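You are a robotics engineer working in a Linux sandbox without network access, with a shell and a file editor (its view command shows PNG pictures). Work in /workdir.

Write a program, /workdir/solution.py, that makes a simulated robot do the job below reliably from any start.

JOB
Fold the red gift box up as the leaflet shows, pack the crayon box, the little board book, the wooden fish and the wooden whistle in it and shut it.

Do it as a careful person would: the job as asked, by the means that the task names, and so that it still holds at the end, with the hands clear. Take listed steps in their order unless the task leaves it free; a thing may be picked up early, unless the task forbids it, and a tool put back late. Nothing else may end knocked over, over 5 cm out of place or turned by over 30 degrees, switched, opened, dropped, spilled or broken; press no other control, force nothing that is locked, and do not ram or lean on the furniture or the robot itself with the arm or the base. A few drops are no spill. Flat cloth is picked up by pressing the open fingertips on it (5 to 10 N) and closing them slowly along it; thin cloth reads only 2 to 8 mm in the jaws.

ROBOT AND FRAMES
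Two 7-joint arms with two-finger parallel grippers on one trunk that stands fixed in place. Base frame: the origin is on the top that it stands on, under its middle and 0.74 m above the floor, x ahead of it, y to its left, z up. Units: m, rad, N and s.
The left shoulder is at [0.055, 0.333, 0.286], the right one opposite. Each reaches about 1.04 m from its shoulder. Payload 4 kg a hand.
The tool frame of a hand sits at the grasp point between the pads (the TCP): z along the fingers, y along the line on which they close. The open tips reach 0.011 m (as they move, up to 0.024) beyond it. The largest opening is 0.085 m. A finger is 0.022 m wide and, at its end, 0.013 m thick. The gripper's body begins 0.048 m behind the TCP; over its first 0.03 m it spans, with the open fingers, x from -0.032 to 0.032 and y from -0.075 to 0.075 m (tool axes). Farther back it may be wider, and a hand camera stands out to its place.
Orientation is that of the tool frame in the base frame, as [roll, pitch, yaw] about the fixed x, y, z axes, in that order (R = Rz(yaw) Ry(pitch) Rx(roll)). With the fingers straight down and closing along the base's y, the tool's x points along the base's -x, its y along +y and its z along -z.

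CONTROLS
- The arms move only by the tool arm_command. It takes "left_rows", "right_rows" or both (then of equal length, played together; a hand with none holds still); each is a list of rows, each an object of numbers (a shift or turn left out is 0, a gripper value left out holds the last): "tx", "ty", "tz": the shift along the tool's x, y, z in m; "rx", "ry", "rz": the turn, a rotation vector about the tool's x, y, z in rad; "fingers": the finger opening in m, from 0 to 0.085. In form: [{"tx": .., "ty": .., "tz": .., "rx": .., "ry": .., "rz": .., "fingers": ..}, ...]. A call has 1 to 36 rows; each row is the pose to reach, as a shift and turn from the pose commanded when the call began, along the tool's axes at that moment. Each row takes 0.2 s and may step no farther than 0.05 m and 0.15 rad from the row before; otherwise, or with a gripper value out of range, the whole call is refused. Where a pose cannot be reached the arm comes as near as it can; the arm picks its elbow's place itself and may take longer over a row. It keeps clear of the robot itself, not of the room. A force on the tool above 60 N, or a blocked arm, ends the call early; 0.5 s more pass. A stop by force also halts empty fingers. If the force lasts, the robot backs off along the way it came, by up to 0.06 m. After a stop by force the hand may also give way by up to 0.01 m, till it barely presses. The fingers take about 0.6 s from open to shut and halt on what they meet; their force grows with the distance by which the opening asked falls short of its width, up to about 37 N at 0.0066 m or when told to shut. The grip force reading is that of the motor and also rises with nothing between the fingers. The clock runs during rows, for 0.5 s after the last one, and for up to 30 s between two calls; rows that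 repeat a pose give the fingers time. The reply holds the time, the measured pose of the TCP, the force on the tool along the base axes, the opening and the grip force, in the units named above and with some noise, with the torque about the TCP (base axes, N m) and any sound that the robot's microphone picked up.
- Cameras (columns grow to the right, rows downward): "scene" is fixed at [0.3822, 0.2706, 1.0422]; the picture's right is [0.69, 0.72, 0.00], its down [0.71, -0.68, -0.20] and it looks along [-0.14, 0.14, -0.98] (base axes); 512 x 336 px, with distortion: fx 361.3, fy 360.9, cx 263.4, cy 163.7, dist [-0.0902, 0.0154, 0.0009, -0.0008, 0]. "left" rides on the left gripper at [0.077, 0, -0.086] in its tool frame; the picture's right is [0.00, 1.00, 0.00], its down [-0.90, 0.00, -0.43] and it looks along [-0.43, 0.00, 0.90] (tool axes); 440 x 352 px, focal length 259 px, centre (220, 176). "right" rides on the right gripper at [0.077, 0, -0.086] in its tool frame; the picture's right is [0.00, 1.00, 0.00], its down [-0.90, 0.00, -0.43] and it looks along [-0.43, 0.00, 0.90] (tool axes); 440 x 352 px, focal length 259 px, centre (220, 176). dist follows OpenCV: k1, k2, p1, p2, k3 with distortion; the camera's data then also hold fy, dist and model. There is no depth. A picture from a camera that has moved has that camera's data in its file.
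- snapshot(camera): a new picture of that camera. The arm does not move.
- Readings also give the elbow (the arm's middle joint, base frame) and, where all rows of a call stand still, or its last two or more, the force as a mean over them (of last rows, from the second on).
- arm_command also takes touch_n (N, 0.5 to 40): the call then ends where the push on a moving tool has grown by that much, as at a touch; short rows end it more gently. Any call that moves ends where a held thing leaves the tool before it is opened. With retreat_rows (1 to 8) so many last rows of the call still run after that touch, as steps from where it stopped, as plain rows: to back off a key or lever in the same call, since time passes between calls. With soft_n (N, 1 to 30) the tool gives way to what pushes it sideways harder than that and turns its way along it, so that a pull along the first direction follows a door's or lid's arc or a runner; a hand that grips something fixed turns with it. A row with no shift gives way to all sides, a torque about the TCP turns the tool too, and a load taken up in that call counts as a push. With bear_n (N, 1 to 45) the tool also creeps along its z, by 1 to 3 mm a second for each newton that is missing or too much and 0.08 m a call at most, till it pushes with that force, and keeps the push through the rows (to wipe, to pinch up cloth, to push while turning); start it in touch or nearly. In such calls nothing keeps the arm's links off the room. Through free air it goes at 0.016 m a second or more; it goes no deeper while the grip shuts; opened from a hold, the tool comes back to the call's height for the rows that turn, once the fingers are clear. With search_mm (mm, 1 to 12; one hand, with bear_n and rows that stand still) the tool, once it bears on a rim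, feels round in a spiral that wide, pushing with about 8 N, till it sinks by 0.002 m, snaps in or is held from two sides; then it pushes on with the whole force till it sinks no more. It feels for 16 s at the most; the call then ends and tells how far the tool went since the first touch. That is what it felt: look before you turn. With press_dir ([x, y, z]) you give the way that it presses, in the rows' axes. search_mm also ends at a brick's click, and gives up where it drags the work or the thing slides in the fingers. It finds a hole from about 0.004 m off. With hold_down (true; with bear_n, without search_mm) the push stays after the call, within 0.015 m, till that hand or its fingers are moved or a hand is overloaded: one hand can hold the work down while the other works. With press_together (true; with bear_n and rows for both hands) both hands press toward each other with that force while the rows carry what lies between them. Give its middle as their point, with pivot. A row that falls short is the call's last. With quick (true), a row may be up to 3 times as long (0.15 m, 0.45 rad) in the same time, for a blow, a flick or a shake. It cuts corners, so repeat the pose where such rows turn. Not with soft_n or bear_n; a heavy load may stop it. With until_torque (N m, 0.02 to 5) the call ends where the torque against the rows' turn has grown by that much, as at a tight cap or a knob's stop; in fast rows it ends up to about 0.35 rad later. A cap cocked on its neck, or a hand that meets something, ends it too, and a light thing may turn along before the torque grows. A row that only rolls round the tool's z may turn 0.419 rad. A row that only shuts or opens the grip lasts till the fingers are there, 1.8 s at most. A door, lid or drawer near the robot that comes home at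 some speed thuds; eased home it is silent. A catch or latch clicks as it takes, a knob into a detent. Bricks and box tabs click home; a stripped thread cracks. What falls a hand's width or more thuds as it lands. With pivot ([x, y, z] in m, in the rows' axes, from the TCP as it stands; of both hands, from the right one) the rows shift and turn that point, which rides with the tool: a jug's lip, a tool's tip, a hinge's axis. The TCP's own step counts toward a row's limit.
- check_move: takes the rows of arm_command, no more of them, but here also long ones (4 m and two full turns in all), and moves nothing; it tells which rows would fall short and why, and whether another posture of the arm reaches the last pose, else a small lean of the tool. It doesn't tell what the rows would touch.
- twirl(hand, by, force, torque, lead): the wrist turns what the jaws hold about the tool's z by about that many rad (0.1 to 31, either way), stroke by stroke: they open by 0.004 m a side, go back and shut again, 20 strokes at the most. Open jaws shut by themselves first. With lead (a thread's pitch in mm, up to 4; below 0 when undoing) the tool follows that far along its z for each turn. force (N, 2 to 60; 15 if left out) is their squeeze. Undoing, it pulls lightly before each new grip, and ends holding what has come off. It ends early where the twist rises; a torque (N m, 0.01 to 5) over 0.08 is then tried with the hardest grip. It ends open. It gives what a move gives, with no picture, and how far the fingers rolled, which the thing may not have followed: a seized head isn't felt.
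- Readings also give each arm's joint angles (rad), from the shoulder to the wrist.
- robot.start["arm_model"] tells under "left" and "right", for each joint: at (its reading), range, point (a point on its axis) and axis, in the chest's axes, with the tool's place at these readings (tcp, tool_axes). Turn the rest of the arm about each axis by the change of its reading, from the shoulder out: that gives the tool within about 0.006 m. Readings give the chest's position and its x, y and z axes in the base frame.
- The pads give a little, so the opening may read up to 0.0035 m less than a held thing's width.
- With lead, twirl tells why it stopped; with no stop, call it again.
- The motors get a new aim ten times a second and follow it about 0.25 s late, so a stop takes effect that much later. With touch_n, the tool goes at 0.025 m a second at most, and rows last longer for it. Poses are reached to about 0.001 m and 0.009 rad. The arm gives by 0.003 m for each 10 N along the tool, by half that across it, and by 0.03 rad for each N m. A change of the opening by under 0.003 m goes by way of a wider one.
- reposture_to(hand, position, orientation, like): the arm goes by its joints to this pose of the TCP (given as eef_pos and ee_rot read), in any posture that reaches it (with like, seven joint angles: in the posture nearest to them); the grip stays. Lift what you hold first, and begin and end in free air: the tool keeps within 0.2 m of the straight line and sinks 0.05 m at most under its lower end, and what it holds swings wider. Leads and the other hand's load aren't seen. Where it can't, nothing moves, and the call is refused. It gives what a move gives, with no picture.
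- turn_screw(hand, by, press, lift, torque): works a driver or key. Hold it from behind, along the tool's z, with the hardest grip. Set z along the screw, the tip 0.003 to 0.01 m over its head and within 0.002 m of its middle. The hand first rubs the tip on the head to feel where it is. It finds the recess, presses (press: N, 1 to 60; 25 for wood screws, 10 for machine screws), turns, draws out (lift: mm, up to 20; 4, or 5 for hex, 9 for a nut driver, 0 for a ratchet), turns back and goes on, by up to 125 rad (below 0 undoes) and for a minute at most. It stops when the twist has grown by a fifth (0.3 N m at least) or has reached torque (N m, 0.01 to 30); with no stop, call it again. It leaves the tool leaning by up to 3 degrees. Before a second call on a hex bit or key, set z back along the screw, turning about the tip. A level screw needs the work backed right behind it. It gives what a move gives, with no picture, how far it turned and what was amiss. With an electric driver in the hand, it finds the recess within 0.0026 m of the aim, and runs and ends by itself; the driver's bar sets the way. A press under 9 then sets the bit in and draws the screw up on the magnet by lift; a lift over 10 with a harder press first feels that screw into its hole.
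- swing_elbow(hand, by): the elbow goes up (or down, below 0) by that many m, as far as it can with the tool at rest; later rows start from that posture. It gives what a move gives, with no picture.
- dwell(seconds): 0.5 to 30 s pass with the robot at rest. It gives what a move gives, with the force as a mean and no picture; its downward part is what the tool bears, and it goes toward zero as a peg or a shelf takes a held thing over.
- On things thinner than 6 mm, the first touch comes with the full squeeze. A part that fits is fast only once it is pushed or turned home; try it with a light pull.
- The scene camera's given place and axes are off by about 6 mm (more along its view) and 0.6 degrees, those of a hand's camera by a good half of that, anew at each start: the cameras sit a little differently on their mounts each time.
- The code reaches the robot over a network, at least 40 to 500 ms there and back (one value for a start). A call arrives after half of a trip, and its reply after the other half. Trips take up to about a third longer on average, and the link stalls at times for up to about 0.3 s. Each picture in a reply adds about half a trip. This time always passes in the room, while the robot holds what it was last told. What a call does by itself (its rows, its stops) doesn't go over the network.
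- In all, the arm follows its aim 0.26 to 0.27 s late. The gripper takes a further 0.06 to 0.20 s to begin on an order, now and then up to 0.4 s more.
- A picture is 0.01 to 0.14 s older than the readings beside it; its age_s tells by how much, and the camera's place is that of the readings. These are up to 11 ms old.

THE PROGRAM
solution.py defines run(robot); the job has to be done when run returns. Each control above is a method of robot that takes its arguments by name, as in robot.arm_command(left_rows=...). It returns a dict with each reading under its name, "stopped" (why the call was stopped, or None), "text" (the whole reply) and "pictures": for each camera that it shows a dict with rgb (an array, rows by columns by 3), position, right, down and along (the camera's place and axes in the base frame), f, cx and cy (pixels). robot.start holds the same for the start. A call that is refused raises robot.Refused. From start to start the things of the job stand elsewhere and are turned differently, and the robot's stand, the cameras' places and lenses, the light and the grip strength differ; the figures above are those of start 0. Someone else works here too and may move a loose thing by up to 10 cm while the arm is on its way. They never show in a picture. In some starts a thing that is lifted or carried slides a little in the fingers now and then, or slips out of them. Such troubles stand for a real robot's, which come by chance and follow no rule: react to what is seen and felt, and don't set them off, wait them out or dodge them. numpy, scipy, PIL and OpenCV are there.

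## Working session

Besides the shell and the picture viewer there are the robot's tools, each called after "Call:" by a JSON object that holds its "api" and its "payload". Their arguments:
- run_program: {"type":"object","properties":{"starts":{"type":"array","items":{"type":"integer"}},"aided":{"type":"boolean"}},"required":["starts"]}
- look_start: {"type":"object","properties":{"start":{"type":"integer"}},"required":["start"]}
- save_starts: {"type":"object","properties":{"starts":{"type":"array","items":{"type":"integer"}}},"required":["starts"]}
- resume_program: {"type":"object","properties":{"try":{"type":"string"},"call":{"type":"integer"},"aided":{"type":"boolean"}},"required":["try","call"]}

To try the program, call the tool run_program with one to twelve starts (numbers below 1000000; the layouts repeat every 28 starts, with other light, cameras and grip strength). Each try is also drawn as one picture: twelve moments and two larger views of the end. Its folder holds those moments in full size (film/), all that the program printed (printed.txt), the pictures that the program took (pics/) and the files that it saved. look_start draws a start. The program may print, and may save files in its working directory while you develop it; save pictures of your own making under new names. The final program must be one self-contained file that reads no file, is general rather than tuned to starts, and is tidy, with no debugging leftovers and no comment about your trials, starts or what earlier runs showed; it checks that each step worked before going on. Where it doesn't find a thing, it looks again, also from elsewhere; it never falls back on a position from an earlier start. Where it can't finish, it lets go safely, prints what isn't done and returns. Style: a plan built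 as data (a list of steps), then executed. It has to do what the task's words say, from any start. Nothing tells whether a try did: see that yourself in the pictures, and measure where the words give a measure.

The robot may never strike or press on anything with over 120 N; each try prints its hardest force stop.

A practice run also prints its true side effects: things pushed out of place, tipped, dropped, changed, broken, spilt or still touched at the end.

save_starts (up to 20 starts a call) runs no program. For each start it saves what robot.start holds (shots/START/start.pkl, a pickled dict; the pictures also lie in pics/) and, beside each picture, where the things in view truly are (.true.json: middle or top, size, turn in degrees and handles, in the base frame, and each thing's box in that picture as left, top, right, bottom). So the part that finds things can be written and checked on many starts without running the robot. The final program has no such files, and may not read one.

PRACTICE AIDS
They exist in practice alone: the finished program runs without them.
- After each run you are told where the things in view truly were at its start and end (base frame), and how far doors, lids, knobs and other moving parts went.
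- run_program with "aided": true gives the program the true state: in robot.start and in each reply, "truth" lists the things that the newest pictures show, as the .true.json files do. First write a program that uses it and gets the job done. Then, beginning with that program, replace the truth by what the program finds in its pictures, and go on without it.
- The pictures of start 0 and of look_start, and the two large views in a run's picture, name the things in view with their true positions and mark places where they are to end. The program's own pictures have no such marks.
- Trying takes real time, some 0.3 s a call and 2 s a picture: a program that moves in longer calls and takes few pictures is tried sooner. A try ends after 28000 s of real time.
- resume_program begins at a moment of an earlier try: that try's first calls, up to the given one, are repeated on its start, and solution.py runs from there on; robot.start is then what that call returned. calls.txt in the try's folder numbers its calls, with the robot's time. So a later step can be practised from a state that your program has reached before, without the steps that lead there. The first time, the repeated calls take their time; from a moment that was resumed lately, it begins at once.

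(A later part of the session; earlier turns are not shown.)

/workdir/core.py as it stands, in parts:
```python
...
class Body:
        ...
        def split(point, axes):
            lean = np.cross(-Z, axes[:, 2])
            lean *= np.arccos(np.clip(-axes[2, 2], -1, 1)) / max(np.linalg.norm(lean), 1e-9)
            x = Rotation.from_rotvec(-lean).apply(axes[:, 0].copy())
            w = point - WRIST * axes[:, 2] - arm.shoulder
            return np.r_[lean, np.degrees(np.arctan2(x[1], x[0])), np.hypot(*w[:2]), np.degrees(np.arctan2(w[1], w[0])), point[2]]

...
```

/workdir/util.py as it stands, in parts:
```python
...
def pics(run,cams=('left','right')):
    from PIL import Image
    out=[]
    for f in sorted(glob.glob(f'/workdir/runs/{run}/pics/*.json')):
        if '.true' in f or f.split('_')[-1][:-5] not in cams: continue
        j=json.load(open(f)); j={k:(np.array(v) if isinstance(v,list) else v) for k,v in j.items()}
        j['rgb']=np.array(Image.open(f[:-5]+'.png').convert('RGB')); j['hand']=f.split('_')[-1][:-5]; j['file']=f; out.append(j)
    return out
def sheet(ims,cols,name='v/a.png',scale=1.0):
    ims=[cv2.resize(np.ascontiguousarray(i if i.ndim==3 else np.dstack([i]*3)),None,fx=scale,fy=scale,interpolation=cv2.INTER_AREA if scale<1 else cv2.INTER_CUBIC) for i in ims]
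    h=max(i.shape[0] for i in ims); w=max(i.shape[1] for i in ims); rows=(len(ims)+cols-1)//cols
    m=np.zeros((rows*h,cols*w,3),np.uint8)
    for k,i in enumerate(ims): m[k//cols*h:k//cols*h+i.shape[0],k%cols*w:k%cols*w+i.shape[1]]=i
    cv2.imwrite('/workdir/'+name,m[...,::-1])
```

```bash
cd /workdir && grep -E "STEP 6" -A60 runs/062_start26/log.txt | grep -v "fit q" | cut -c1-200 | head -24; awk -F'[][]' '($2>=318 && $2<=337)' runs/062_start26/trace.txt
```

```text
[299] STEP 6 roll the left wall over its ears and lock it
[299]   destination 2.50 left 17 -> [  0.3411   0.4484 -83.5852] (24s)
[303]   check_box q=1.00 d=[-0.6  0.8] 0.3 err(u,v,yaw) -1.0 1.6 0.4 
[306]   nip left 0.0029 
[315]   look [  0.341   0.448 -83.423] err(u,v,yaw) -0.5 0.1 -0.4 | lw=-0 | T  
[315]   bring_box [  0.3411   0.4485 -83.4231] left cost 2.43 lying 0.07 (25s)
[318]   check_box q=0.88 d=[-0.7  1.8] -1.4 err(u,v,yaw) -0.5 0.1 -0.4 
[321]   nip right 0.0028 
[335]    STOP stopped in row 3 (left hand): the force on the tool passed its limit at 62 N (the readings are from after the 
[335] PRINT Could not roll the left wall over its ears and lock it: the left hand was stopped: stopped in row 3 (left hand): the force on the tool passed its limit at 62 N (the readings are from after
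[345]   look [  0.345   0.426 -85.68 ] err(u,v,yaw) -0.6 -3.0 0.3 | lo=27 lt=18 li=25 lw=0 | T bw=90 low=47 lwt=6 
[345]   destination 2.60 left 2 -> [  0.3449   0.4513 -75.6798] (13s)
[347]   check_box q=0.70 d=[1.7 3.7] 0.3 err(u,v,yaw) -0.6 -3.0 0.3 
[350]   nip left 0.0029 
[358]   look [  0.346   0.451 -75.744] err(u,v,yaw) -0.8 1.0 0.3 | lo=31 lt=15 li=23 lw=0 | T  
[358]   bring_box [  0.3458   0.451  -75.7443] left cost 2.60 lying 0.00 (15s)
[361]   check_box q=0.75 d=[-0.6  3.5] 0.1 err(u,v,yaw) -0.8 1.0 0.3 
[364]   nip right 0.0028 
[379]    STOP stopped in row 4 (left hand): the force on the tool passed its limit at 61 N (the readings are from after the 
[379] PRINT Could not roll the left wall over its ears and lock it: the left hand was stopped: stopped in row 4 (left hand): the force on the tool passed its limit at 61 N (the readings are from after
[388]   look [  0.355   0.431 -77.613] err(u,v,yaw) -0.9 -0.5 -0.6 | lo=32 lt=24 li=16 lw=0 | T low=50 (5s)
[388]   destination 2.75  (23s)
[388]   bring_box [  0.3553   0.4308 -77.6127] left cost 2.40 lying 0.35 (23s)
[392]   check_box q=0.81 d=[-0.7  0.5] -0.1 err(u,v,yaw) -0.9 -0.5 -0.6 
[319] r 68 -59 73 o33.8 F(1 0 0) Fo(-1 0 0)   -0.5 0.1 -0.4
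[320] r 61 -59 23 o33.8 F(1 1 0) Fo(0 -1 1)   -0.5 0.1 -0.4
[321] r 61 -59 23 o2.8 F(0 0 1) Fo(1 0 -1)   -0.5 0.1 -0.4
[322] r 60 -59 22 o2.8 F(-1 -1 0) Fo(-1 0 0)   0.5 0.0 -0.4
[323] l -124 139 238 o0.2 F(0 0 1) Fo(0 1 0)   0.5 0.0 -0.4
[324] l -124 100 135 o0.2 F(0 0 0) Fo(0 0 0)   0.5 0.0 -0.4
[325] l -126 62 136 o0.2 F(1 1 0) Fo(0 0 0) bw=90 l=7 llw=-4  1.6 0.9 -0.4
[326] l -126 63 136 o0.2 F(0 1 0) Fo(-1 0 0)   1.5 -0.1 -0.4
[327] l -125 100 134 o0.2 F(1 -1 0) Fo(0 0 0) l=4 llw=-11  0.5 0.0 0.6
[328] l -186 99 135 o0.2 F(-1 0 1) Fo(1 0 0)   0.5 0.0 0.6
[329] l -243 1 89 o0.2 F(0 0 0) Fo(0 0 0)   0.5 0.0 0.6
[330] l -245 0 30 o0.2 F(0 -1 0) Fo(0 0 2)   0.5 0.0 0.6
[331] l -244 -1 3 o0.2 F(0 0 0) Fo(1 0 0)   0.5 0.0 0.6
[332] l -231 1 -0 o0.2 F(-4 1 0) Fo(4 -1 1)   -1.6 -0.8 0.6
[333] l -167 2 99 o0.2 F(-1 0 0) Fo(1 0 0) low=49 lwt=15 liw=10  0.5 0.0 0.6
[334] l -81 13 91 o0.2 F(-44 8 33) Fo(33 -6 10) lfe=111 low=91 lwt=20 liw=-15  -22.6 -9.5 5.6
[335] l -82 11 90 o0.2 F(-3 0 1) Fo(3 2 1) lfe=94 lwt=8 liw=0  -25.0 -8.6 3.6 STOP
[336] l -84 14 91 o19.5 F(-6 1 2) Fo(5 -1 0) lbe=93  -23.9 -5.3 2.6
[337] l -76 6 190 o20.3 F(-1 0 0) Fo(0 0 3)   -20.9 -5.5 2.6
```

```bash
cd /workdir && grep -v "fit q" runs/062_start26/log.txt | sed -n 1,75p | grep -E "STEP|PRINT|look|wait|STOP|bring" | cut -c1-170; for s in 0 5 14 24 26 6; do echo $s; grep -E " -?12[4-7] 6[0-9] 13[0-9] " -A1 runs/062_start$s/trace.txt | grep -E "=" | cut -c1-90; done
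```

```text
[0] STEP 0 find the things
[35] STEP 1 raise the front wall
[46]   look [ 0.123  0.212 29.75 ] err(u,v,yaw) 0.1 -0.0 -0.3 |  | T  
[57]   look [ 0.16   0.272 34.647] err(u,v,yaw) -0.7 0.4 -0.4 |  | T  
[57]   bring_box [ 0.1602  0.2719 34.6466] right cost 1.78 lying 0.00 (17s)
[69]   wait 25 rfe=-20 fw=144 lfe=-20 
[72]    STOP stopped in row 3 (left hand): the held thing left the tool; the commanded pose is now the measured one
[78]   look [ 0.16   0.272 34.795] err(u,v,yaw) -0.1 -0.1 -0.2 | lfe=14 | T rfe=-8 fw=86 lfe=-8 
[78] STEP 2 raise the back wall
[104]   look [ 0.412  0.473 44.802] err(u,v,yaw) -0.1 0.0 -0.2 |  | T  
[104]   bring_box [ 0.4119  0.473  44.8017] left cost 1.53 lying 0.44 (13s)
[121]   wait 30  
[123]    STOP stopped in row 3 (right hand): the held thing left the tool; the commanded pose is now the measured one
[131]   look [ 0.414  0.475 44.776] err(u,v,yaw) -0.4 0.1 -0.2 |  | T  
[131] PRINT Could not raise the back wall: the card did not stay folded
[135]   look [ 0.414  0.475 44.754] err(u,v,yaw) -0.4 0.1 -0.2 |  | T  
[135]   bring_box [ 0.4137  0.4748 44.7538] left cost 1.55 lying 0.45 (10s)
[149]   wait 30 rbe=-28 bw=147 l=3 lbe=-28 llw=-15 tf=4 
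[151]    STOP stopped in row 3 (right hand): the held thing left the tool; the commanded pose is now the measured one
[159]   look [ 0.417  0.47  46.21 ] err(u,v,yaw) 0.1 0.4 0.2 | lw=0 | T rbe=-13 bw=88 lbe=-13 llw=-11 
[159] STEP 3 fold the right ears in
[173]   look [ 0.291  0.444 56.495] err(u,v,yaw) -1.3 0.2 -0.5 | lw=-0 | T bw=85 
[173]   bring_box [ 0.2911  0.4441 56.4953] left cost 0.77 lying 0.00 (9s)
[183]   wait 10 rbe=148 fw=90 bw=76 
[187]   wait 10 rfe=156 rbe=87 
[198]   look [ 0.292  0.446 56.53 ] err(u,v,yaw) 0.5 0.3 0.5 | lw=-0 | T rfe=93 fw=86 
[198] STEP 4 fold the left ears in
[213]   look [ 0.267  0.32  66.305] err(u,v,yaw) 0.1 0.4 0.3 | lw=-0 | T  
[213]   bring_box [ 0.2667  0.3202 66.3055] right cost 1.95 lying 0.00 (12s)
[223]   wait 10 fw=90 bw=73 lbe=148 
[227]   wait 10 lfe=149 lbe=88 
[237]   look [ 0.267  0.321 66.4  ] err(u,v,yaw) 0.1 -0.0 0.4 | lw=-0 | T fw=86 lfe=88 (5s)
[237] STEP 5 roll the right wall over its ears and lock it
[252]   look [ 0.318  0.448 46.064] err(u,v,yaw) -1.1 0.3 0.1 | lw=-0 | T  
[252]   bring_box [ 0.318   0.4484 46.0645] left cost 2.00 lying 0.00 (19s)
[275]   wait 3 riw=109 rwt=71 rfe=90 row=90 rbe=90 fw=90 bw=88 
[299]   look [ 0.316  0.448 46.415] err(u,v,yaw) -1.0 1.6 0.4 | lw=-0 | T riw=98 rwt=81 bw=85 
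0
[223] l 126 62 132 o0.1 F(0 1 1) Fo(-1 0 0) bw=92 l=3 rlw=3  -0.6 -0.8 -0.1
[225] l 125 101 135 o0.1 F(1 0 1) Fo(0 0 0) bw=88 l=1  -0.6 -1.8 -0.1
[280] l -126 67 136 o0.3 F(0 1 0) Fo(-1 0 7) bw=89 llw=3 l=3  1.2 2.6 -0.4
5
[230] l 124 64 134 o0.0 F(0 1 0) Fo(0 -1 3) bw=92  -1.7 1.6 0.2
14
[248] r 124 61 137 o0.1 F(0 1 0) Fo(0 -1 0) bw=92 l=2 rlw=2  -0.3 0.7 0.6
[250] r 124 100 135 o0.1 F(-1 0 1) Fo(0 -1 0) bw=87  -0.3 0.8 -0.4
[307] l -125 63 134 o0.0 F(0 1 1) Fo(-1 -1 6) llw=4 bw=90 l=4  -0.9 0.9 -0.4
[309] l -125 100 136 o0.0 F(-1 -1 0) Fo(-1 0 6) llw=2 l=2  -1.9 1.0 0.6
24
[207] r 125 62 135 o0.0 F(0 0 -1) Fo(0 0 5) bw=92 rlw=2 l=2  0.1 0.8 0.3
[209] r 125 100 135 o0.0 F(0 1 0) Fo(0 -1 4) bw=89  0.3 -0.1 -0.7
[261] r -125 62 135 o0.1 F(1 1 1) Fo(0 -2 7) bw=90 l=4 llw=4  -0.6 0.2 -0.8
[263] r -125 100 134 o0.1 F(1 0 0) Fo(0 -1 8) l=2 llw=2  -0.5 -0.8 0.2
26
[261] l 127 60 135 o0.0 F(0 0 0) Fo(0 0 3) rlw=2 bw=92  0.3 0.3 0.1
[263] l 124 100 133 o0.0 F(0 0 0) Fo(0 0 3) bw=89  0.3 0.3 0.1
[325] l -126 62 136 o0.2 F(1 1 0) Fo(0 0 0) bw=90 l=7 llw=-4  1.6 0.9 -0.4
[327] l -125 100 134 o0.2 F(1 -1 0) Fo(0 0 0) l=4 llw=-11  0.5 0.0 0.6
[368] l -124 62 138 o0.0 F(0 0 1) Fo(1 -1 1) l=6 llw=-4  1.2 0.5 -0.7
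[370] l -123 100 135 o0.0 F(0 -1 0) Fo(1 1 2) llw=-11  -0.1 -0.2 0.3
[399] l -124 62 135 o0.0 F(0 1 0) Fo(-1 -2 0) l=7 llw=-3  1.5 1.0 -0.6
[401] l -124 100 135 o0.0 F(0 0 0) Fo(-1 0 1) llw=-10  0.3 0.3 0.4
[440] l -125 62 136 o0.0 F(0 1 1) Fo(1 -1 4) llw=-4  -0.3 0.8 -0.3
[442] l -124 100 135 o0.0 F(0 -1 0) Fo(-1 -1 4) llw=-10  -0.3 -1.2 -0.3
6
[211] l 125 63 136 o0.1 F(0 0 0) Fo(-1 1 14) bw=92 rlw=-5 l=3  0.2 0.2 0.3
[213] l 126 99 135 o0.1 F(0 0 0) Fo(0 1 10) bw=87 rlw=-11 l=1  0.2 0.2 0.3
[260] r -125 63 133 o0.0 F(0 1 0) Fo(0 0 4) bw=90 l=4 llw=5  -1.6 0.7 -0.2
[262] r -124 100 135 o0.0 F(-1 0 0) Fo(1 0 5) l=1 llw=2  -1.7 -0.3 -0.2
```

```bash
cd /workdir && python -c "
from util import *
P=pics('062_start26')
F=[p['file'].split('/')[-1] for p in P]; print(F[-22:])
sheet([P[k]['rgb'] for k in (-19,-18,-17,-16,-15,-14)],3)
"
```

```text
['293_right.json', '336_left.json', '340_right.json', '345_left.json', '355_left.json', '357_left.json', '360_right.json', '386_left.json', '389_left.json', '391_left.json', '400_left.json', '402_left.json', '405_right.json', '431_left.json', '433_left.json', '438_right.json', '461_left.json', '465_left.json', '467_left.json', '476_left.json', '478_left.json', '480_right.json']
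```

View /workdir/v/a.png

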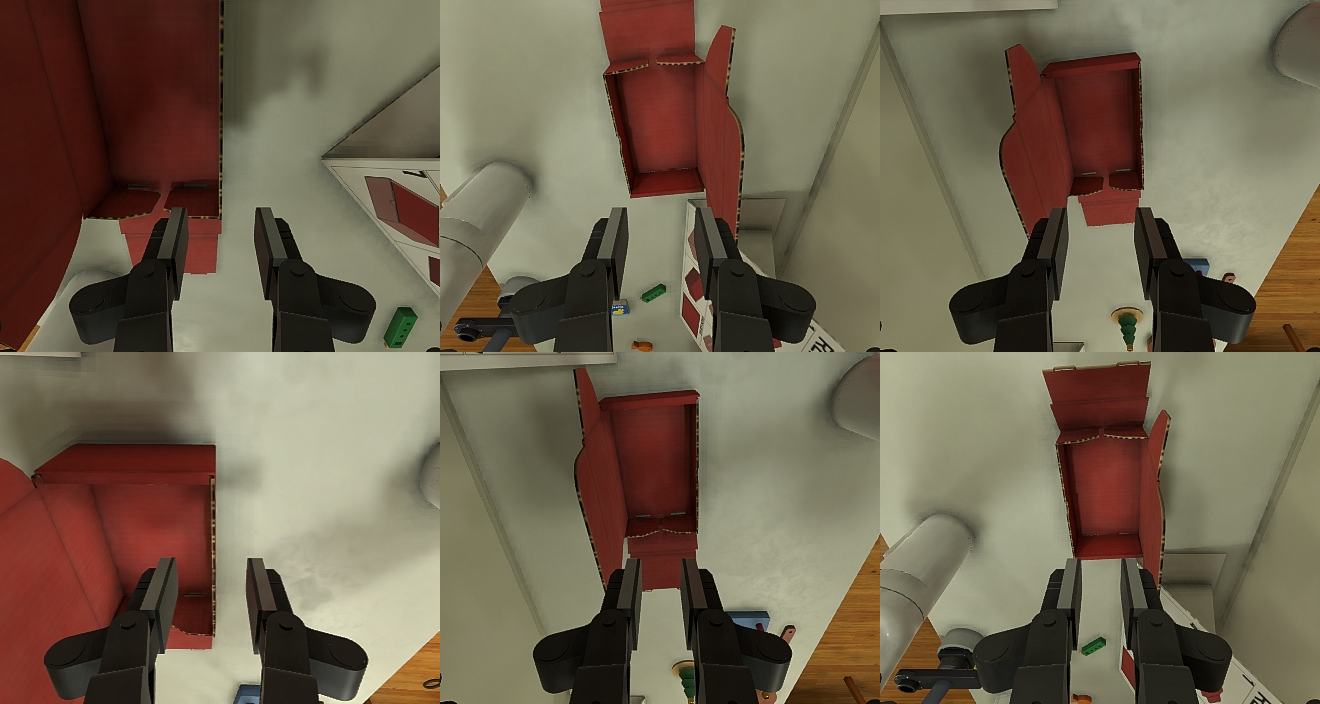

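```bash
cd /workdir && python -c "
from util import *
from PIL import Image
P=pics('062_start24')
print(P[51]['position'],P[51]['along'],P[51]['right'],P[52]['position'])
sheet([P[k]['rgb'] for k in (51,52,53)],3)
"; grep -n "^\[3[23][0-9]\]" runs/062_start24/log.txt | cut -c1-150 | tail -5;  cat runs/062_start24/calls.txt | sed -n 325,334p
```

```text
[0.1612 0.2118 0.1904] [ 0.5286 -0.3807 -0.7587] [0.5891 0.8081 0.005 ] [ 0.3351 -0.0415  0.1891]
123:[326]   bring_box [  0.2346  -0.0611 157.7629] right cost 0.21 lying 0.00 (8s)
124:[328]   spot_toy board book [ 0.0875  0.0997 60.    ] err 0.9 1.1 yaw 1 scores [0.81 0.79] 
125:[330] PRINT Could not pack the board book: the fingers met something on their way down
126:[336]       fit q=0.96 mis=5098 
127:[336]   look [  0.235  -0.062 157.778] err(u,v,yaw) -0.4 1.6 -0.2 |  | T  
325 957.3 s arm_command
326 957.4 s snapshot
327 961.5 s arm_command
328 961.6 s snapshot
329 963.9 s arm_command
330 966.3 s arm_command
331 967.4 s arm_command
332 969.5 s arm_command
333 972.9 s arm_command
334 973.1 s snapshot
```

View /workdir/v/a.png

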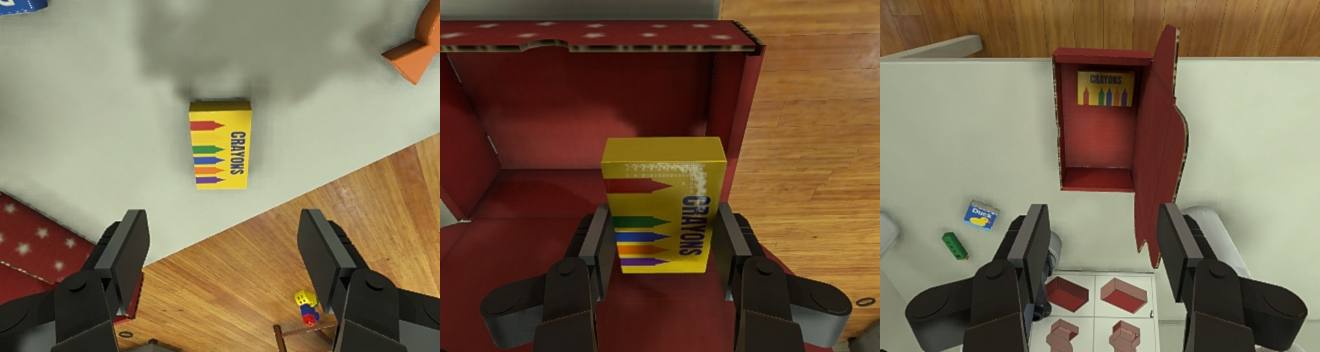

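```bash
cd /workdir && python -c "
from util import *
from PIL import Image
P=pics('062_start24')
print(P[59]['position'],P[59]['along'],P[59]['right'])
sheet([P[k]['rgb'] for k in (59,60,62)],3)
"; grep -E "^\[3(2[6-9]|3[0-2])\]" runs/062_start24/trace.txt; grep -E "board book" runs/062_start24/log.txt | cut -c1-140
```

```text
[0.1466 0.2136 0.1898] [-0.3303 -0.5582 -0.7612] [ 0.865  -0.5018 -0.0074]
[327] r 200 -122 113 o78.2 F(0 0 0) Fo(1 0 0)   -0.0 1.1 -0.2
[329] r 196 -103 46 o78.2 F(0 1 0) Fo(0 0 0)   -0.0 1.1 -0.2
[330] r 196 -94 17 o78.2 F(0 0 0) Fo(1 0 0)   -0.0 1.1 -0.2 STOP
[331] r 196 -95 20 o84.7 F(0 0 -1) Fo(1 0 0)   -0.0 1.1 -0.2
[332] r 192 -120 117 o84.7 F(0 0 0) Fo(-1 0 0)   -0.0 1.1 -0.2
[22]   spot_toy board book [ 0.0825  0.1037 60.    ] err -0.1 -5.2 yaw 1 scores [0.54 0.59] 
[311] STEP 8 pack the board book
[328]   spot_toy board book [ 0.0875  0.0997 60.    ] err 0.9 1.1 yaw 1 scores [0.81 0.79] 
[330] PRINT Could not pack the board book: the fingers met something on their way down
[345]   toy_in_box board book [ -0.0488   0.019  -88.778 ] score 0.50 true [ 0.1445 -0.0613  0.009 ] (6s)
```

View /workdir/v/a.png

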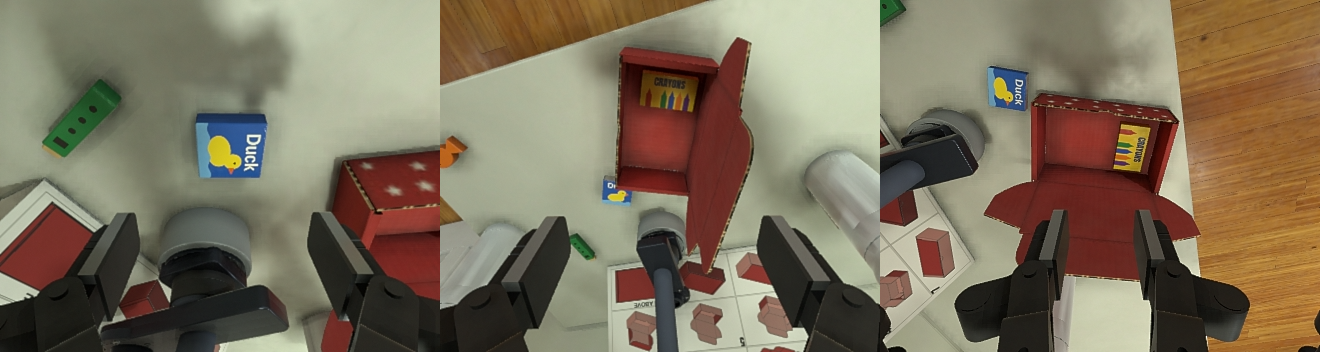

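```bash
cd /workdir && grep -v "fit q" runs/062_start6/log.txt | grep -E "STEP|PRINT|look|STOP|bring|destin|survey|thud" | cut -c1-200 | head -42; cat offline.py t5.py
```

```text
[0] STEP 0 find the things
[36]   survey [ 0.2041 -0.2177 78.4844] err(u,v,yaw) 0.1 0.9 0.5 sides [(45, 0.438), (-135, 0.262), (-45, 0.785)] (25s)
[36] STEP 1 raise the front wall
[36]   destination 2.62 left 2 -> [ 0.1791 -0.2427 78.4844] 
[48]   look [ 0.176 -0.242 77.886] err(u,v,yaw) 0.0 0.6 -0.1 |  | T  
[48]   bring_box [ 0.1764 -0.2419 77.8861] right cost 2.53 lying 0.02 (7s)
[65]    STOP stopped in row 3 (left hand): the held thing left the tool; the commanded pose is now the measured one
[70]   look [ 0.174 -0.243 78.152] err(u,v,yaw) 0.1 0.9 0.2 | lfe=13 | T rfe=-9 lfe=-9 fw=86 
[70] STEP 2 raise the back wall
[70]   destination 2.14 left 4 -> [ 0.2491 -0.3177 78.1517] ; right 10 -> [  0.4241  -0.5177 118.1517] (8s)
[88]    SOUND heard: thud
[95]   look [  0.422  -0.517 117.812] err(u,v,yaw) 1.0 -0.2 -0.2 |  | T rfe=-6 
[95]   bring_box [  0.4218  -0.517  117.8121] right cost 0.48 lying 1.70 (11s)
[109]    STOP stopped in row 3 (left hand): the held thing left the tool; the commanded pose is now the measured one
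[116]   look [  0.425  -0.512 115.243] err(u,v,yaw) 1.4 0.9 0.2 | rw=-0 | T rbe=-10 bw=86 lbe=-10 rlw=-11 
[116] STEP 3 fold the right ears in
[116]   destination 1.44 right 9 -> [ 0.2496 -0.3871 95.2431] 
[129]   look [ 0.25  -0.388 95.257] err(u,v,yaw) 0.3 0.7 0.3 | rw=-0 | T bw=82 
[129]   bring_box [ 0.2502 -0.3877 95.2565] left cost 1.20 lying 0.26 (6s)
[152]   look [ 0.249 -0.387 95.498] err(u,v,yaw) 0.9 1.0 0.5 | rw=-0 | T rfe=91 fw=86 
[152] STEP 4 fold the left ears in
[152]   destination 1.52 right 2 -> [ 0.2489 -0.4122 85.4978] 
[167]   look [ 0.249 -0.413 85.092] err(u,v,yaw) 0.2 0.2 0.1 | rw=-0 | T  
[167]   bring_box [ 0.2488 -0.4127 85.092 ] right cost 1.29 lying 0.25 (5s)
[189]   look [ 0.249 -0.414 85.55 ] err(u,v,yaw) 0.8 1.5 0.5 | rw=-0 | T lfe=88 fw=86 
[189] STEP 5 roll the right wall over its ears and lock it
[189]   destination 4.08 right 2 -> [ 0.2485 -0.3891 75.5496] (9s)
[202]   look [ 0.249 -0.39  75.256] err(u,v,yaw) 0.2 0.2 0.3 | rw=-0 | T  
[202]   bring_box [ 0.2488 -0.3898 75.256 ] left cost 3.17 lying 1.01 (11s)
[237]   look [ 0.249 -0.39  75.065] err(u,v,yaw) 0.1 -0.1 0.1 | rw=-0 | T riw=99 rwt=80 
[237] STEP 6 roll the left wall over its ears and lock it
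[237]   destination 2.60 right 4 -> [ 0.2241 -0.4649 95.0652] (12s)
[251]   look [ 0.224 -0.464 94.758] err(u,v,yaw) 0.4 0.5 -0.2 | rw=-0 | T  
[251]   bring_box [ 0.2244 -0.4637 94.7578] right cost 2.29 lying 0.28 (14s)
[288]   look [ 0.218 -0.462 94.992] err(u,v,yaw) 0.8 6.1 -0.0 | rw=-0 | T liw=98 
[288] STEP 7 pack the crayon box
[288]   destination 0.25 right 3 -> [  0.2678  -0.4867 114.992 ] (7s)
[302]   look [  0.266  -0.487 114.934] err(u,v,yaw) 0.5 0.4 -0.1 | rw=-0 | T  
[302]   bring_box [  0.2664  -0.4867 114.9341] right cost 0.15 lying 0.10 (10s)
[317] PRINT Looking at the table: no free way for the right hand
[324] PRINT Looking at the table: no free way for the left hand
[328] PRINT Looking at the table: no free way for the left hand
from gift import *
from util import *
import time
np.set_printoptions(precision=3,suppress=True,linewidth=200)
NAMES={'crayon box':'crayon box','board book':'little board book','wooden fish':'wooden fish','wooden whistle':'wooden whistle'}
def true_place(T):
    b=T['red gift box']; P=Place(*b['centre'][:2],b['yaw'])
    for n,w in T.items():
        sg=1 if 'front' in n else -1 if ('back' in n or 'lid' in n or 'tuck' in n or 'wing' in n) else 0
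        if sg and n.startswith('red gift box '): return Place(*b['centre'][:2],b['yaw']+180) if sg*P.local(vec(*w['centre']))[1]>0 else P
    return P
def toy_points(name,place): return place.point(np.r_[rim(TOYS[name].outline,0.01)[0],[0*Z]]+TOY_HEIGHT*Z)
def world(i):
    s=load(i); T=truth(i); arm={h:Arm(s,h) for h in HANDS}
    posts=np.array([[0.01,0,0]]+[a.shoulder*(1,1,0) for a in arm.values()])
    d=dict(s['pictures']['scene']); K=np.array([[d['f'],0,d['cx']],[0,d['fy'],d['cy']],[0,0,1]]); d['rgb']=cv2.undistort(d['rgb'],K,np.array(d['dist']))
    P=[Picture(x,np.zeros(7),[],[]) for x in (d,s['pictures']['left'],s['pictures']['right'])]
    room=Room(posts); room.outline_table(P); room.apart+=1
    if 'gift box leaflet' in T:
        t=T['gift box leaflet']; l=Place(*t['centre'][:2],t['yaw']).local(room.points)
        room.apart=norm(np.maximum(np.abs(l[...,:2])-np.array(t['size'][:2])/2,0))
    toys={n:Place(*T[m]['centre'][:2],T[m]['yaw']) for n,m in NAMES.items() if m in T}
    place=true_place(T); room.put(place.point(card_points({})),[toy_points(n,p) for n,p in toys.items()])
    return s,arm,room,place,toys
def states(angles,step): return [{**angles,**{k:angles.get(k,0)+(v-angles.get(k,0))*t for k,v in step.furthest.items()}} for t in (0,.1,.3,.6,1)]
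if __name__=='__main__':
  for i in range(28):
    s,arm,room,place,toys=world(i); pl=Planner(arm,room); t=time.time()
    c,ch=pl.folding(place.numbers[None],PLAN[1].methods); ly=pl.lying(place.numbers[None],states({},PLAN[1]))
    m=[m for m in PLAN[1].methods if any(h is ch[0].hold for h in m.holds)][0]; k=[h is ch[0].hold for h in m.holds].index(True); v=[x is ch[0].strokes[0] for x in m.strokes[0]].index(True)
    print(i,place.numbers,'inside %.2f'%room.inside(place.p),'cost',c,ly,ch[0].worker,'u %.3f'%ch[0].strokes[0][0].way[0].p[0],'az',k//6*30,'cam',k//3%2,'lean',k%3*15,'stroke',v,'%.1fs'%(time.time()-t))
from offline import *
import sys,resource
for i in map(int,sys.argv[1].split(',')):
    s,arm,room,place,toys=world(i); pl=Planner(arm,room); A={}; out=[]
    for k,st in enumerate(PLAN):
        if st.methods is None:
            if k==10: toys={}
            continue
        if k in map(int,sys.argv[2].split(',')):
            room.put(place.point(card_points(A)),[toy_points(n,p) for n,p in toys.items()]); t=time.time()
            try:
                c,legs=pl.destination(place,A,states(A,st),lambda P: pl.folding(P,st.methods))
                if legs: place=legs[-1][2][-1]
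                out.append(f'{k}: {c:.2f} {len(legs)}L {np.round(place.numbers,2)} in {room.inside(place.p):.2f} {time.time()-t:.0f}s')
            except Failed as e: out.append(f'{k}: NONE')
        A={**A,**st.resting,**st.besides}
    print(i,' | '.join(out),'mem',resource.getrusage(0).ru_maxrss//1000,flush=True)
```

View /workdir/runs/062_start6/film.png

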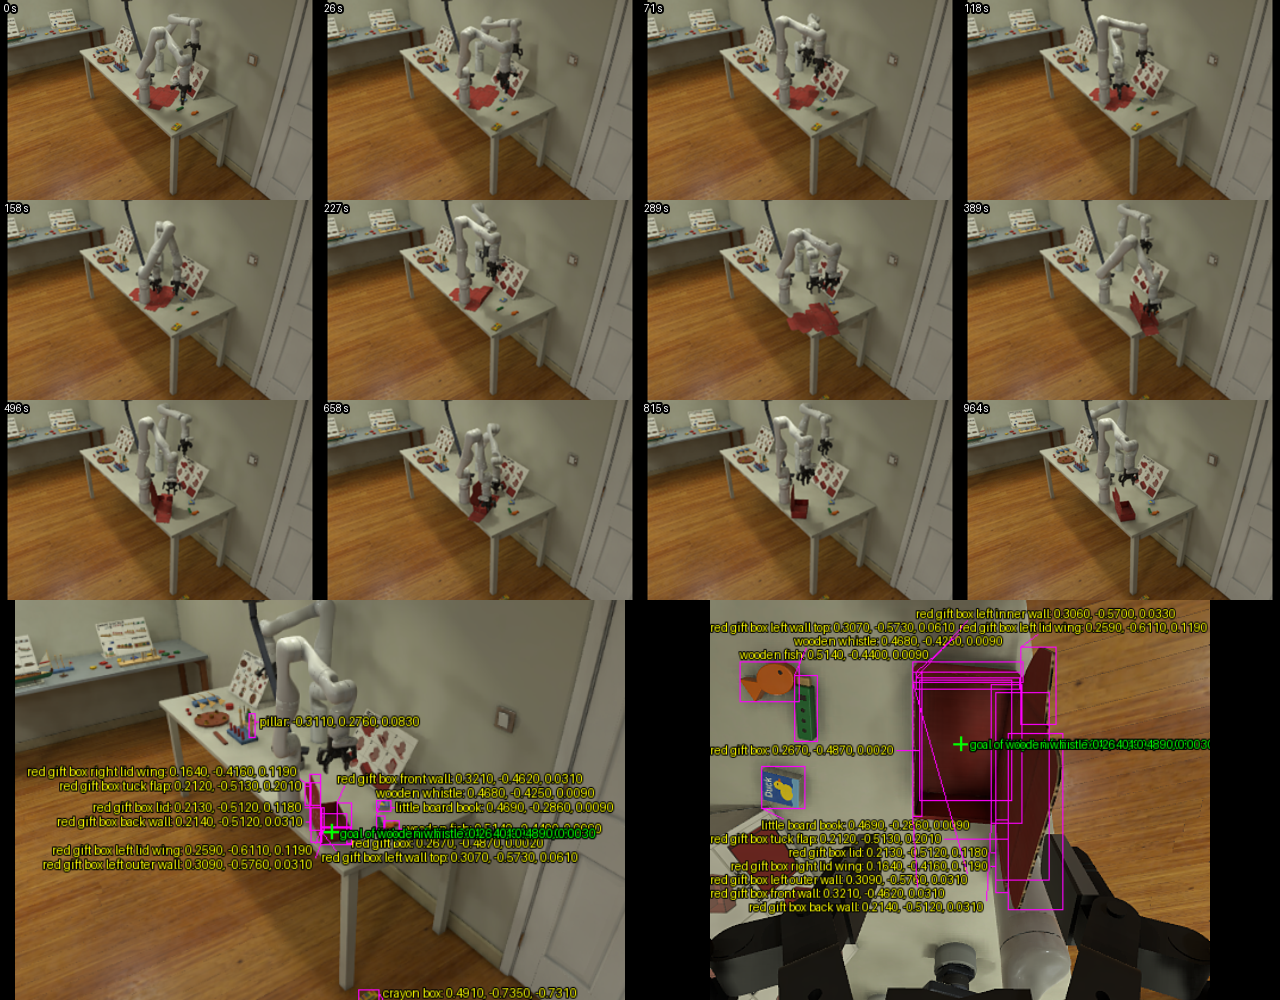

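```bash
cd /workdir && grep -v "fit q" runs/062_start14/log.txt | awk -F'[][]' '$2>=36 && $2<=100' | cut -c1-230; awk -F'[][]' '($2>=58 && $2<=74)' runs/062_start14/trace.txt; for s in 0 5 24 26; do grep -m1 -B7 -A2 -E "fw=14" runs/062_start$s/trace.txt | cut -c1-80 | sed -n '1p;4p;6,8p'; done
```

```text
[37]   survey [   0.1563   -0.1375 -117.37  ] err(u,v,yaw) 0.3 0.4 -0.4 sides [(180, 0.33), (0, 0.37), (90, 0.5)] (24s)
[37] END 0 True cpu 24 pics 14 t 85
[37] STEP 1 raise the front wall
[37]   destination 1.34 left 6 -> [   0.2313   -0.0125 -117.37  ] 
[50]   look [   0.184   -0.079 -118.01 ] err(u,v,yaw) -1.1 -0.2 -0.0 |  | T  
[50]   destination 1.39 right 3 -> [   0.2343   -0.029  -118.0103] 
[62]   look [   0.237   -0.026 -124.41 ] err(u,v,yaw) -1.1 -0.4 -0.4 |  | T  
[62]   bring_box [   0.2373   -0.0258 -124.4097] right cost 1.06 lying 0.34 (12s)
[64]   check_box q=1.00 d=[ 1.7 -1.2] 0.2 err(u,v,yaw) -1.1 -0.4 -0.4 
[71]    STOP stopped in row 9 (left hand): the force on the tool passed its limit at 60 N (the readings are from after the 
[71] PRINT Could not raise the front wall: the right hand was stopped: stopped in row 9 (left hand): the force on the tool passed its limit at 60 N (the readings are from after the stop); the commanded pose is now the measured one
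[80]   look [   0.242   -0.029 -123.997] err(u,v,yaw) -0.9 0.3 0.0 |  | T  
[80]   destination 1.47  
[80]   bring_box [   0.2418   -0.0294 -123.997 ] right cost 1.07 lying 0.40 
[82]   check_box q=1.00 d=[ 1.4 -0.1] -0.2 err(u,v,yaw) -0.9 0.3 0.0 
[93]   wait 25 lfe=-12 fw=141 rfe=-12 
[95]    STOP stopped in row 3 (left hand): the held thing left the tool; the commanded pose is now the measured one
[58] l -122 4 281 o60.2 F(0 0 -1) Fo(1 1 0)   3.1 -1.1 6.0
[60] l 70 -3 303 o60.2 F(0 0 1) Fo(0 1 0)   3.1 -1.1 6.0
[63] l -35 67 126 o60.2 F(1 1 0) Fo(1 0 0)   -1.1 -0.4 -0.4
[65] l -35 63 16 o60.2 F(-1 0 0) Fo(1 0 1)   -1.1 -0.4 -0.4
[66] l -35 66 8 o60.4 F(-1 -2 6) Fo(0 -1 -1)   -1.1 -0.4 -0.4
[67] l -34 67 8 o62.6 F(-2 -6 38) Fo(0 0 0)   -1.1 -0.4 -0.4
[68] r -34 -138 91 o0.0 F(0 -1 -1) Fo(-2 -7 39)   -1.1 -0.4 -0.4
[69] r -34 -137 29 o0.0 F(0 0 0) Fo(-1 -6 39)   -1.1 -0.4 -0.4
[70] r -34 -138 1 o0.0 F(0 0 0) Fo(-2 -6 39)   -1.1 -0.4 -0.4
[71] r -35 -125 0 o0.0 F(-1 1 1) Fo(-1 -1 4)   -1.4 -5.4 -0.4 STOP
[72] r -35 -125 0 o20.1 F(0 -1 1) Fo(-1 0 4)   -1.4 -5.4 -0.4
[73] r -35 -124 101 o20.1 F(-1 -1 0) Fo(-2 0 4)   -1.4 -5.4 -0.4
[74] l -37 71 12 o79.6 F(0 -1 -1) Fo(-1 0 0)   -1.4 -5.4 -0.4
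[55] r -69 65 3 o60.4 F(1 1 3) Fo(0 0 -1)   -1.0 0.6 0.0
[58] l -71 -137 31 o0.2 F(1 0 0) Fo(-12 -3 40)   -1.0 0.6 0.0
[60] l -71 -138 15 o0.2 F(0 -1 0) Fo(-9 2 38) fw=8  -3.1 -2.3 0.0
[61] l -70 -73 47 o0.2 F(2 -4 0) Fo(-7 1 36) fw=85  -3.1 -2.3 0.0
[62] l -70 -33 28 o0.2 F(-1 -5 10) Fo(-7 1 37) lfe=-9 fw=140  -3.1 -2.3 0.0
[67] l -35 52 7 o63.7 F(-1 0 37) Fo(0 0 0)   0.1 0.4 0.3
[71] r -36 -138 31 o0.1 F(0 0 0) Fo(-1 0 39)   0.1 0.4 0.3
[73] r -35 -139 14 o0.1 F(0 0 0) Fo(0 -1 39)   0.8 -0.3 0.3
[74] r -36 -73 45 o0.1 F(1 -5 -1) Fo(-1 2 37) fw=85  0.9 -1.7 0.3
[75] r -37 -32 27 o0.1 F(2 -9 10) Fo(-1 2 36) rfe=-12 fw=142 lfe=-12  0.9 -1.7 0
[49] r 70 70 8 o60.4 F(-1 0 7) Fo(-1 -1 0)   -1.3 0.0 -0.3
[52] l 71 -138 31 o0.1 F(0 0 0) Fo(-4 2 37)   -1.3 0.0 -0.3
[54] l 71 -138 15 o0.1 F(0 0 0) Fo(-3 1 37) fw=8  -1.3 0.0 -0.3
[55] l 69 -74 44 o0.1 F(0 -4 0) Fo(-4 2 38) fw=87  -1.3 0.0 -0.3
[56] l 69 -35 28 o0.1 F(4 -7 8) Fo(-2 1 37) fw=140 lfe=-10 rfe=-10  -1.3 0.0 -0.
[61] l 70 69 8 o60.5 F(0 0 2) Fo(0 0 1)   -0.7 0.4 -0.4
[64] r 69 -138 30 o0.1 F(0 0 1) Fo(3 2 37)   -0.7 0.4 -0.4
[66] r 70 -137 15 o0.1 F(0 1 0) Fo(3 2 39) fw=6  -0.7 0.4 -0.4
[67] r 70 -76 44 o0.1 F(2 -3 -2) Fo(3 3 38) fw=84  0.1 -0.2 -0.4
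[68] r 71 -35 27 o0.1 F(-4 -9 9) Fo(3 1 37) rfe=-10 fw=141 lfe=-10  0.1 -0.2 -0.
```

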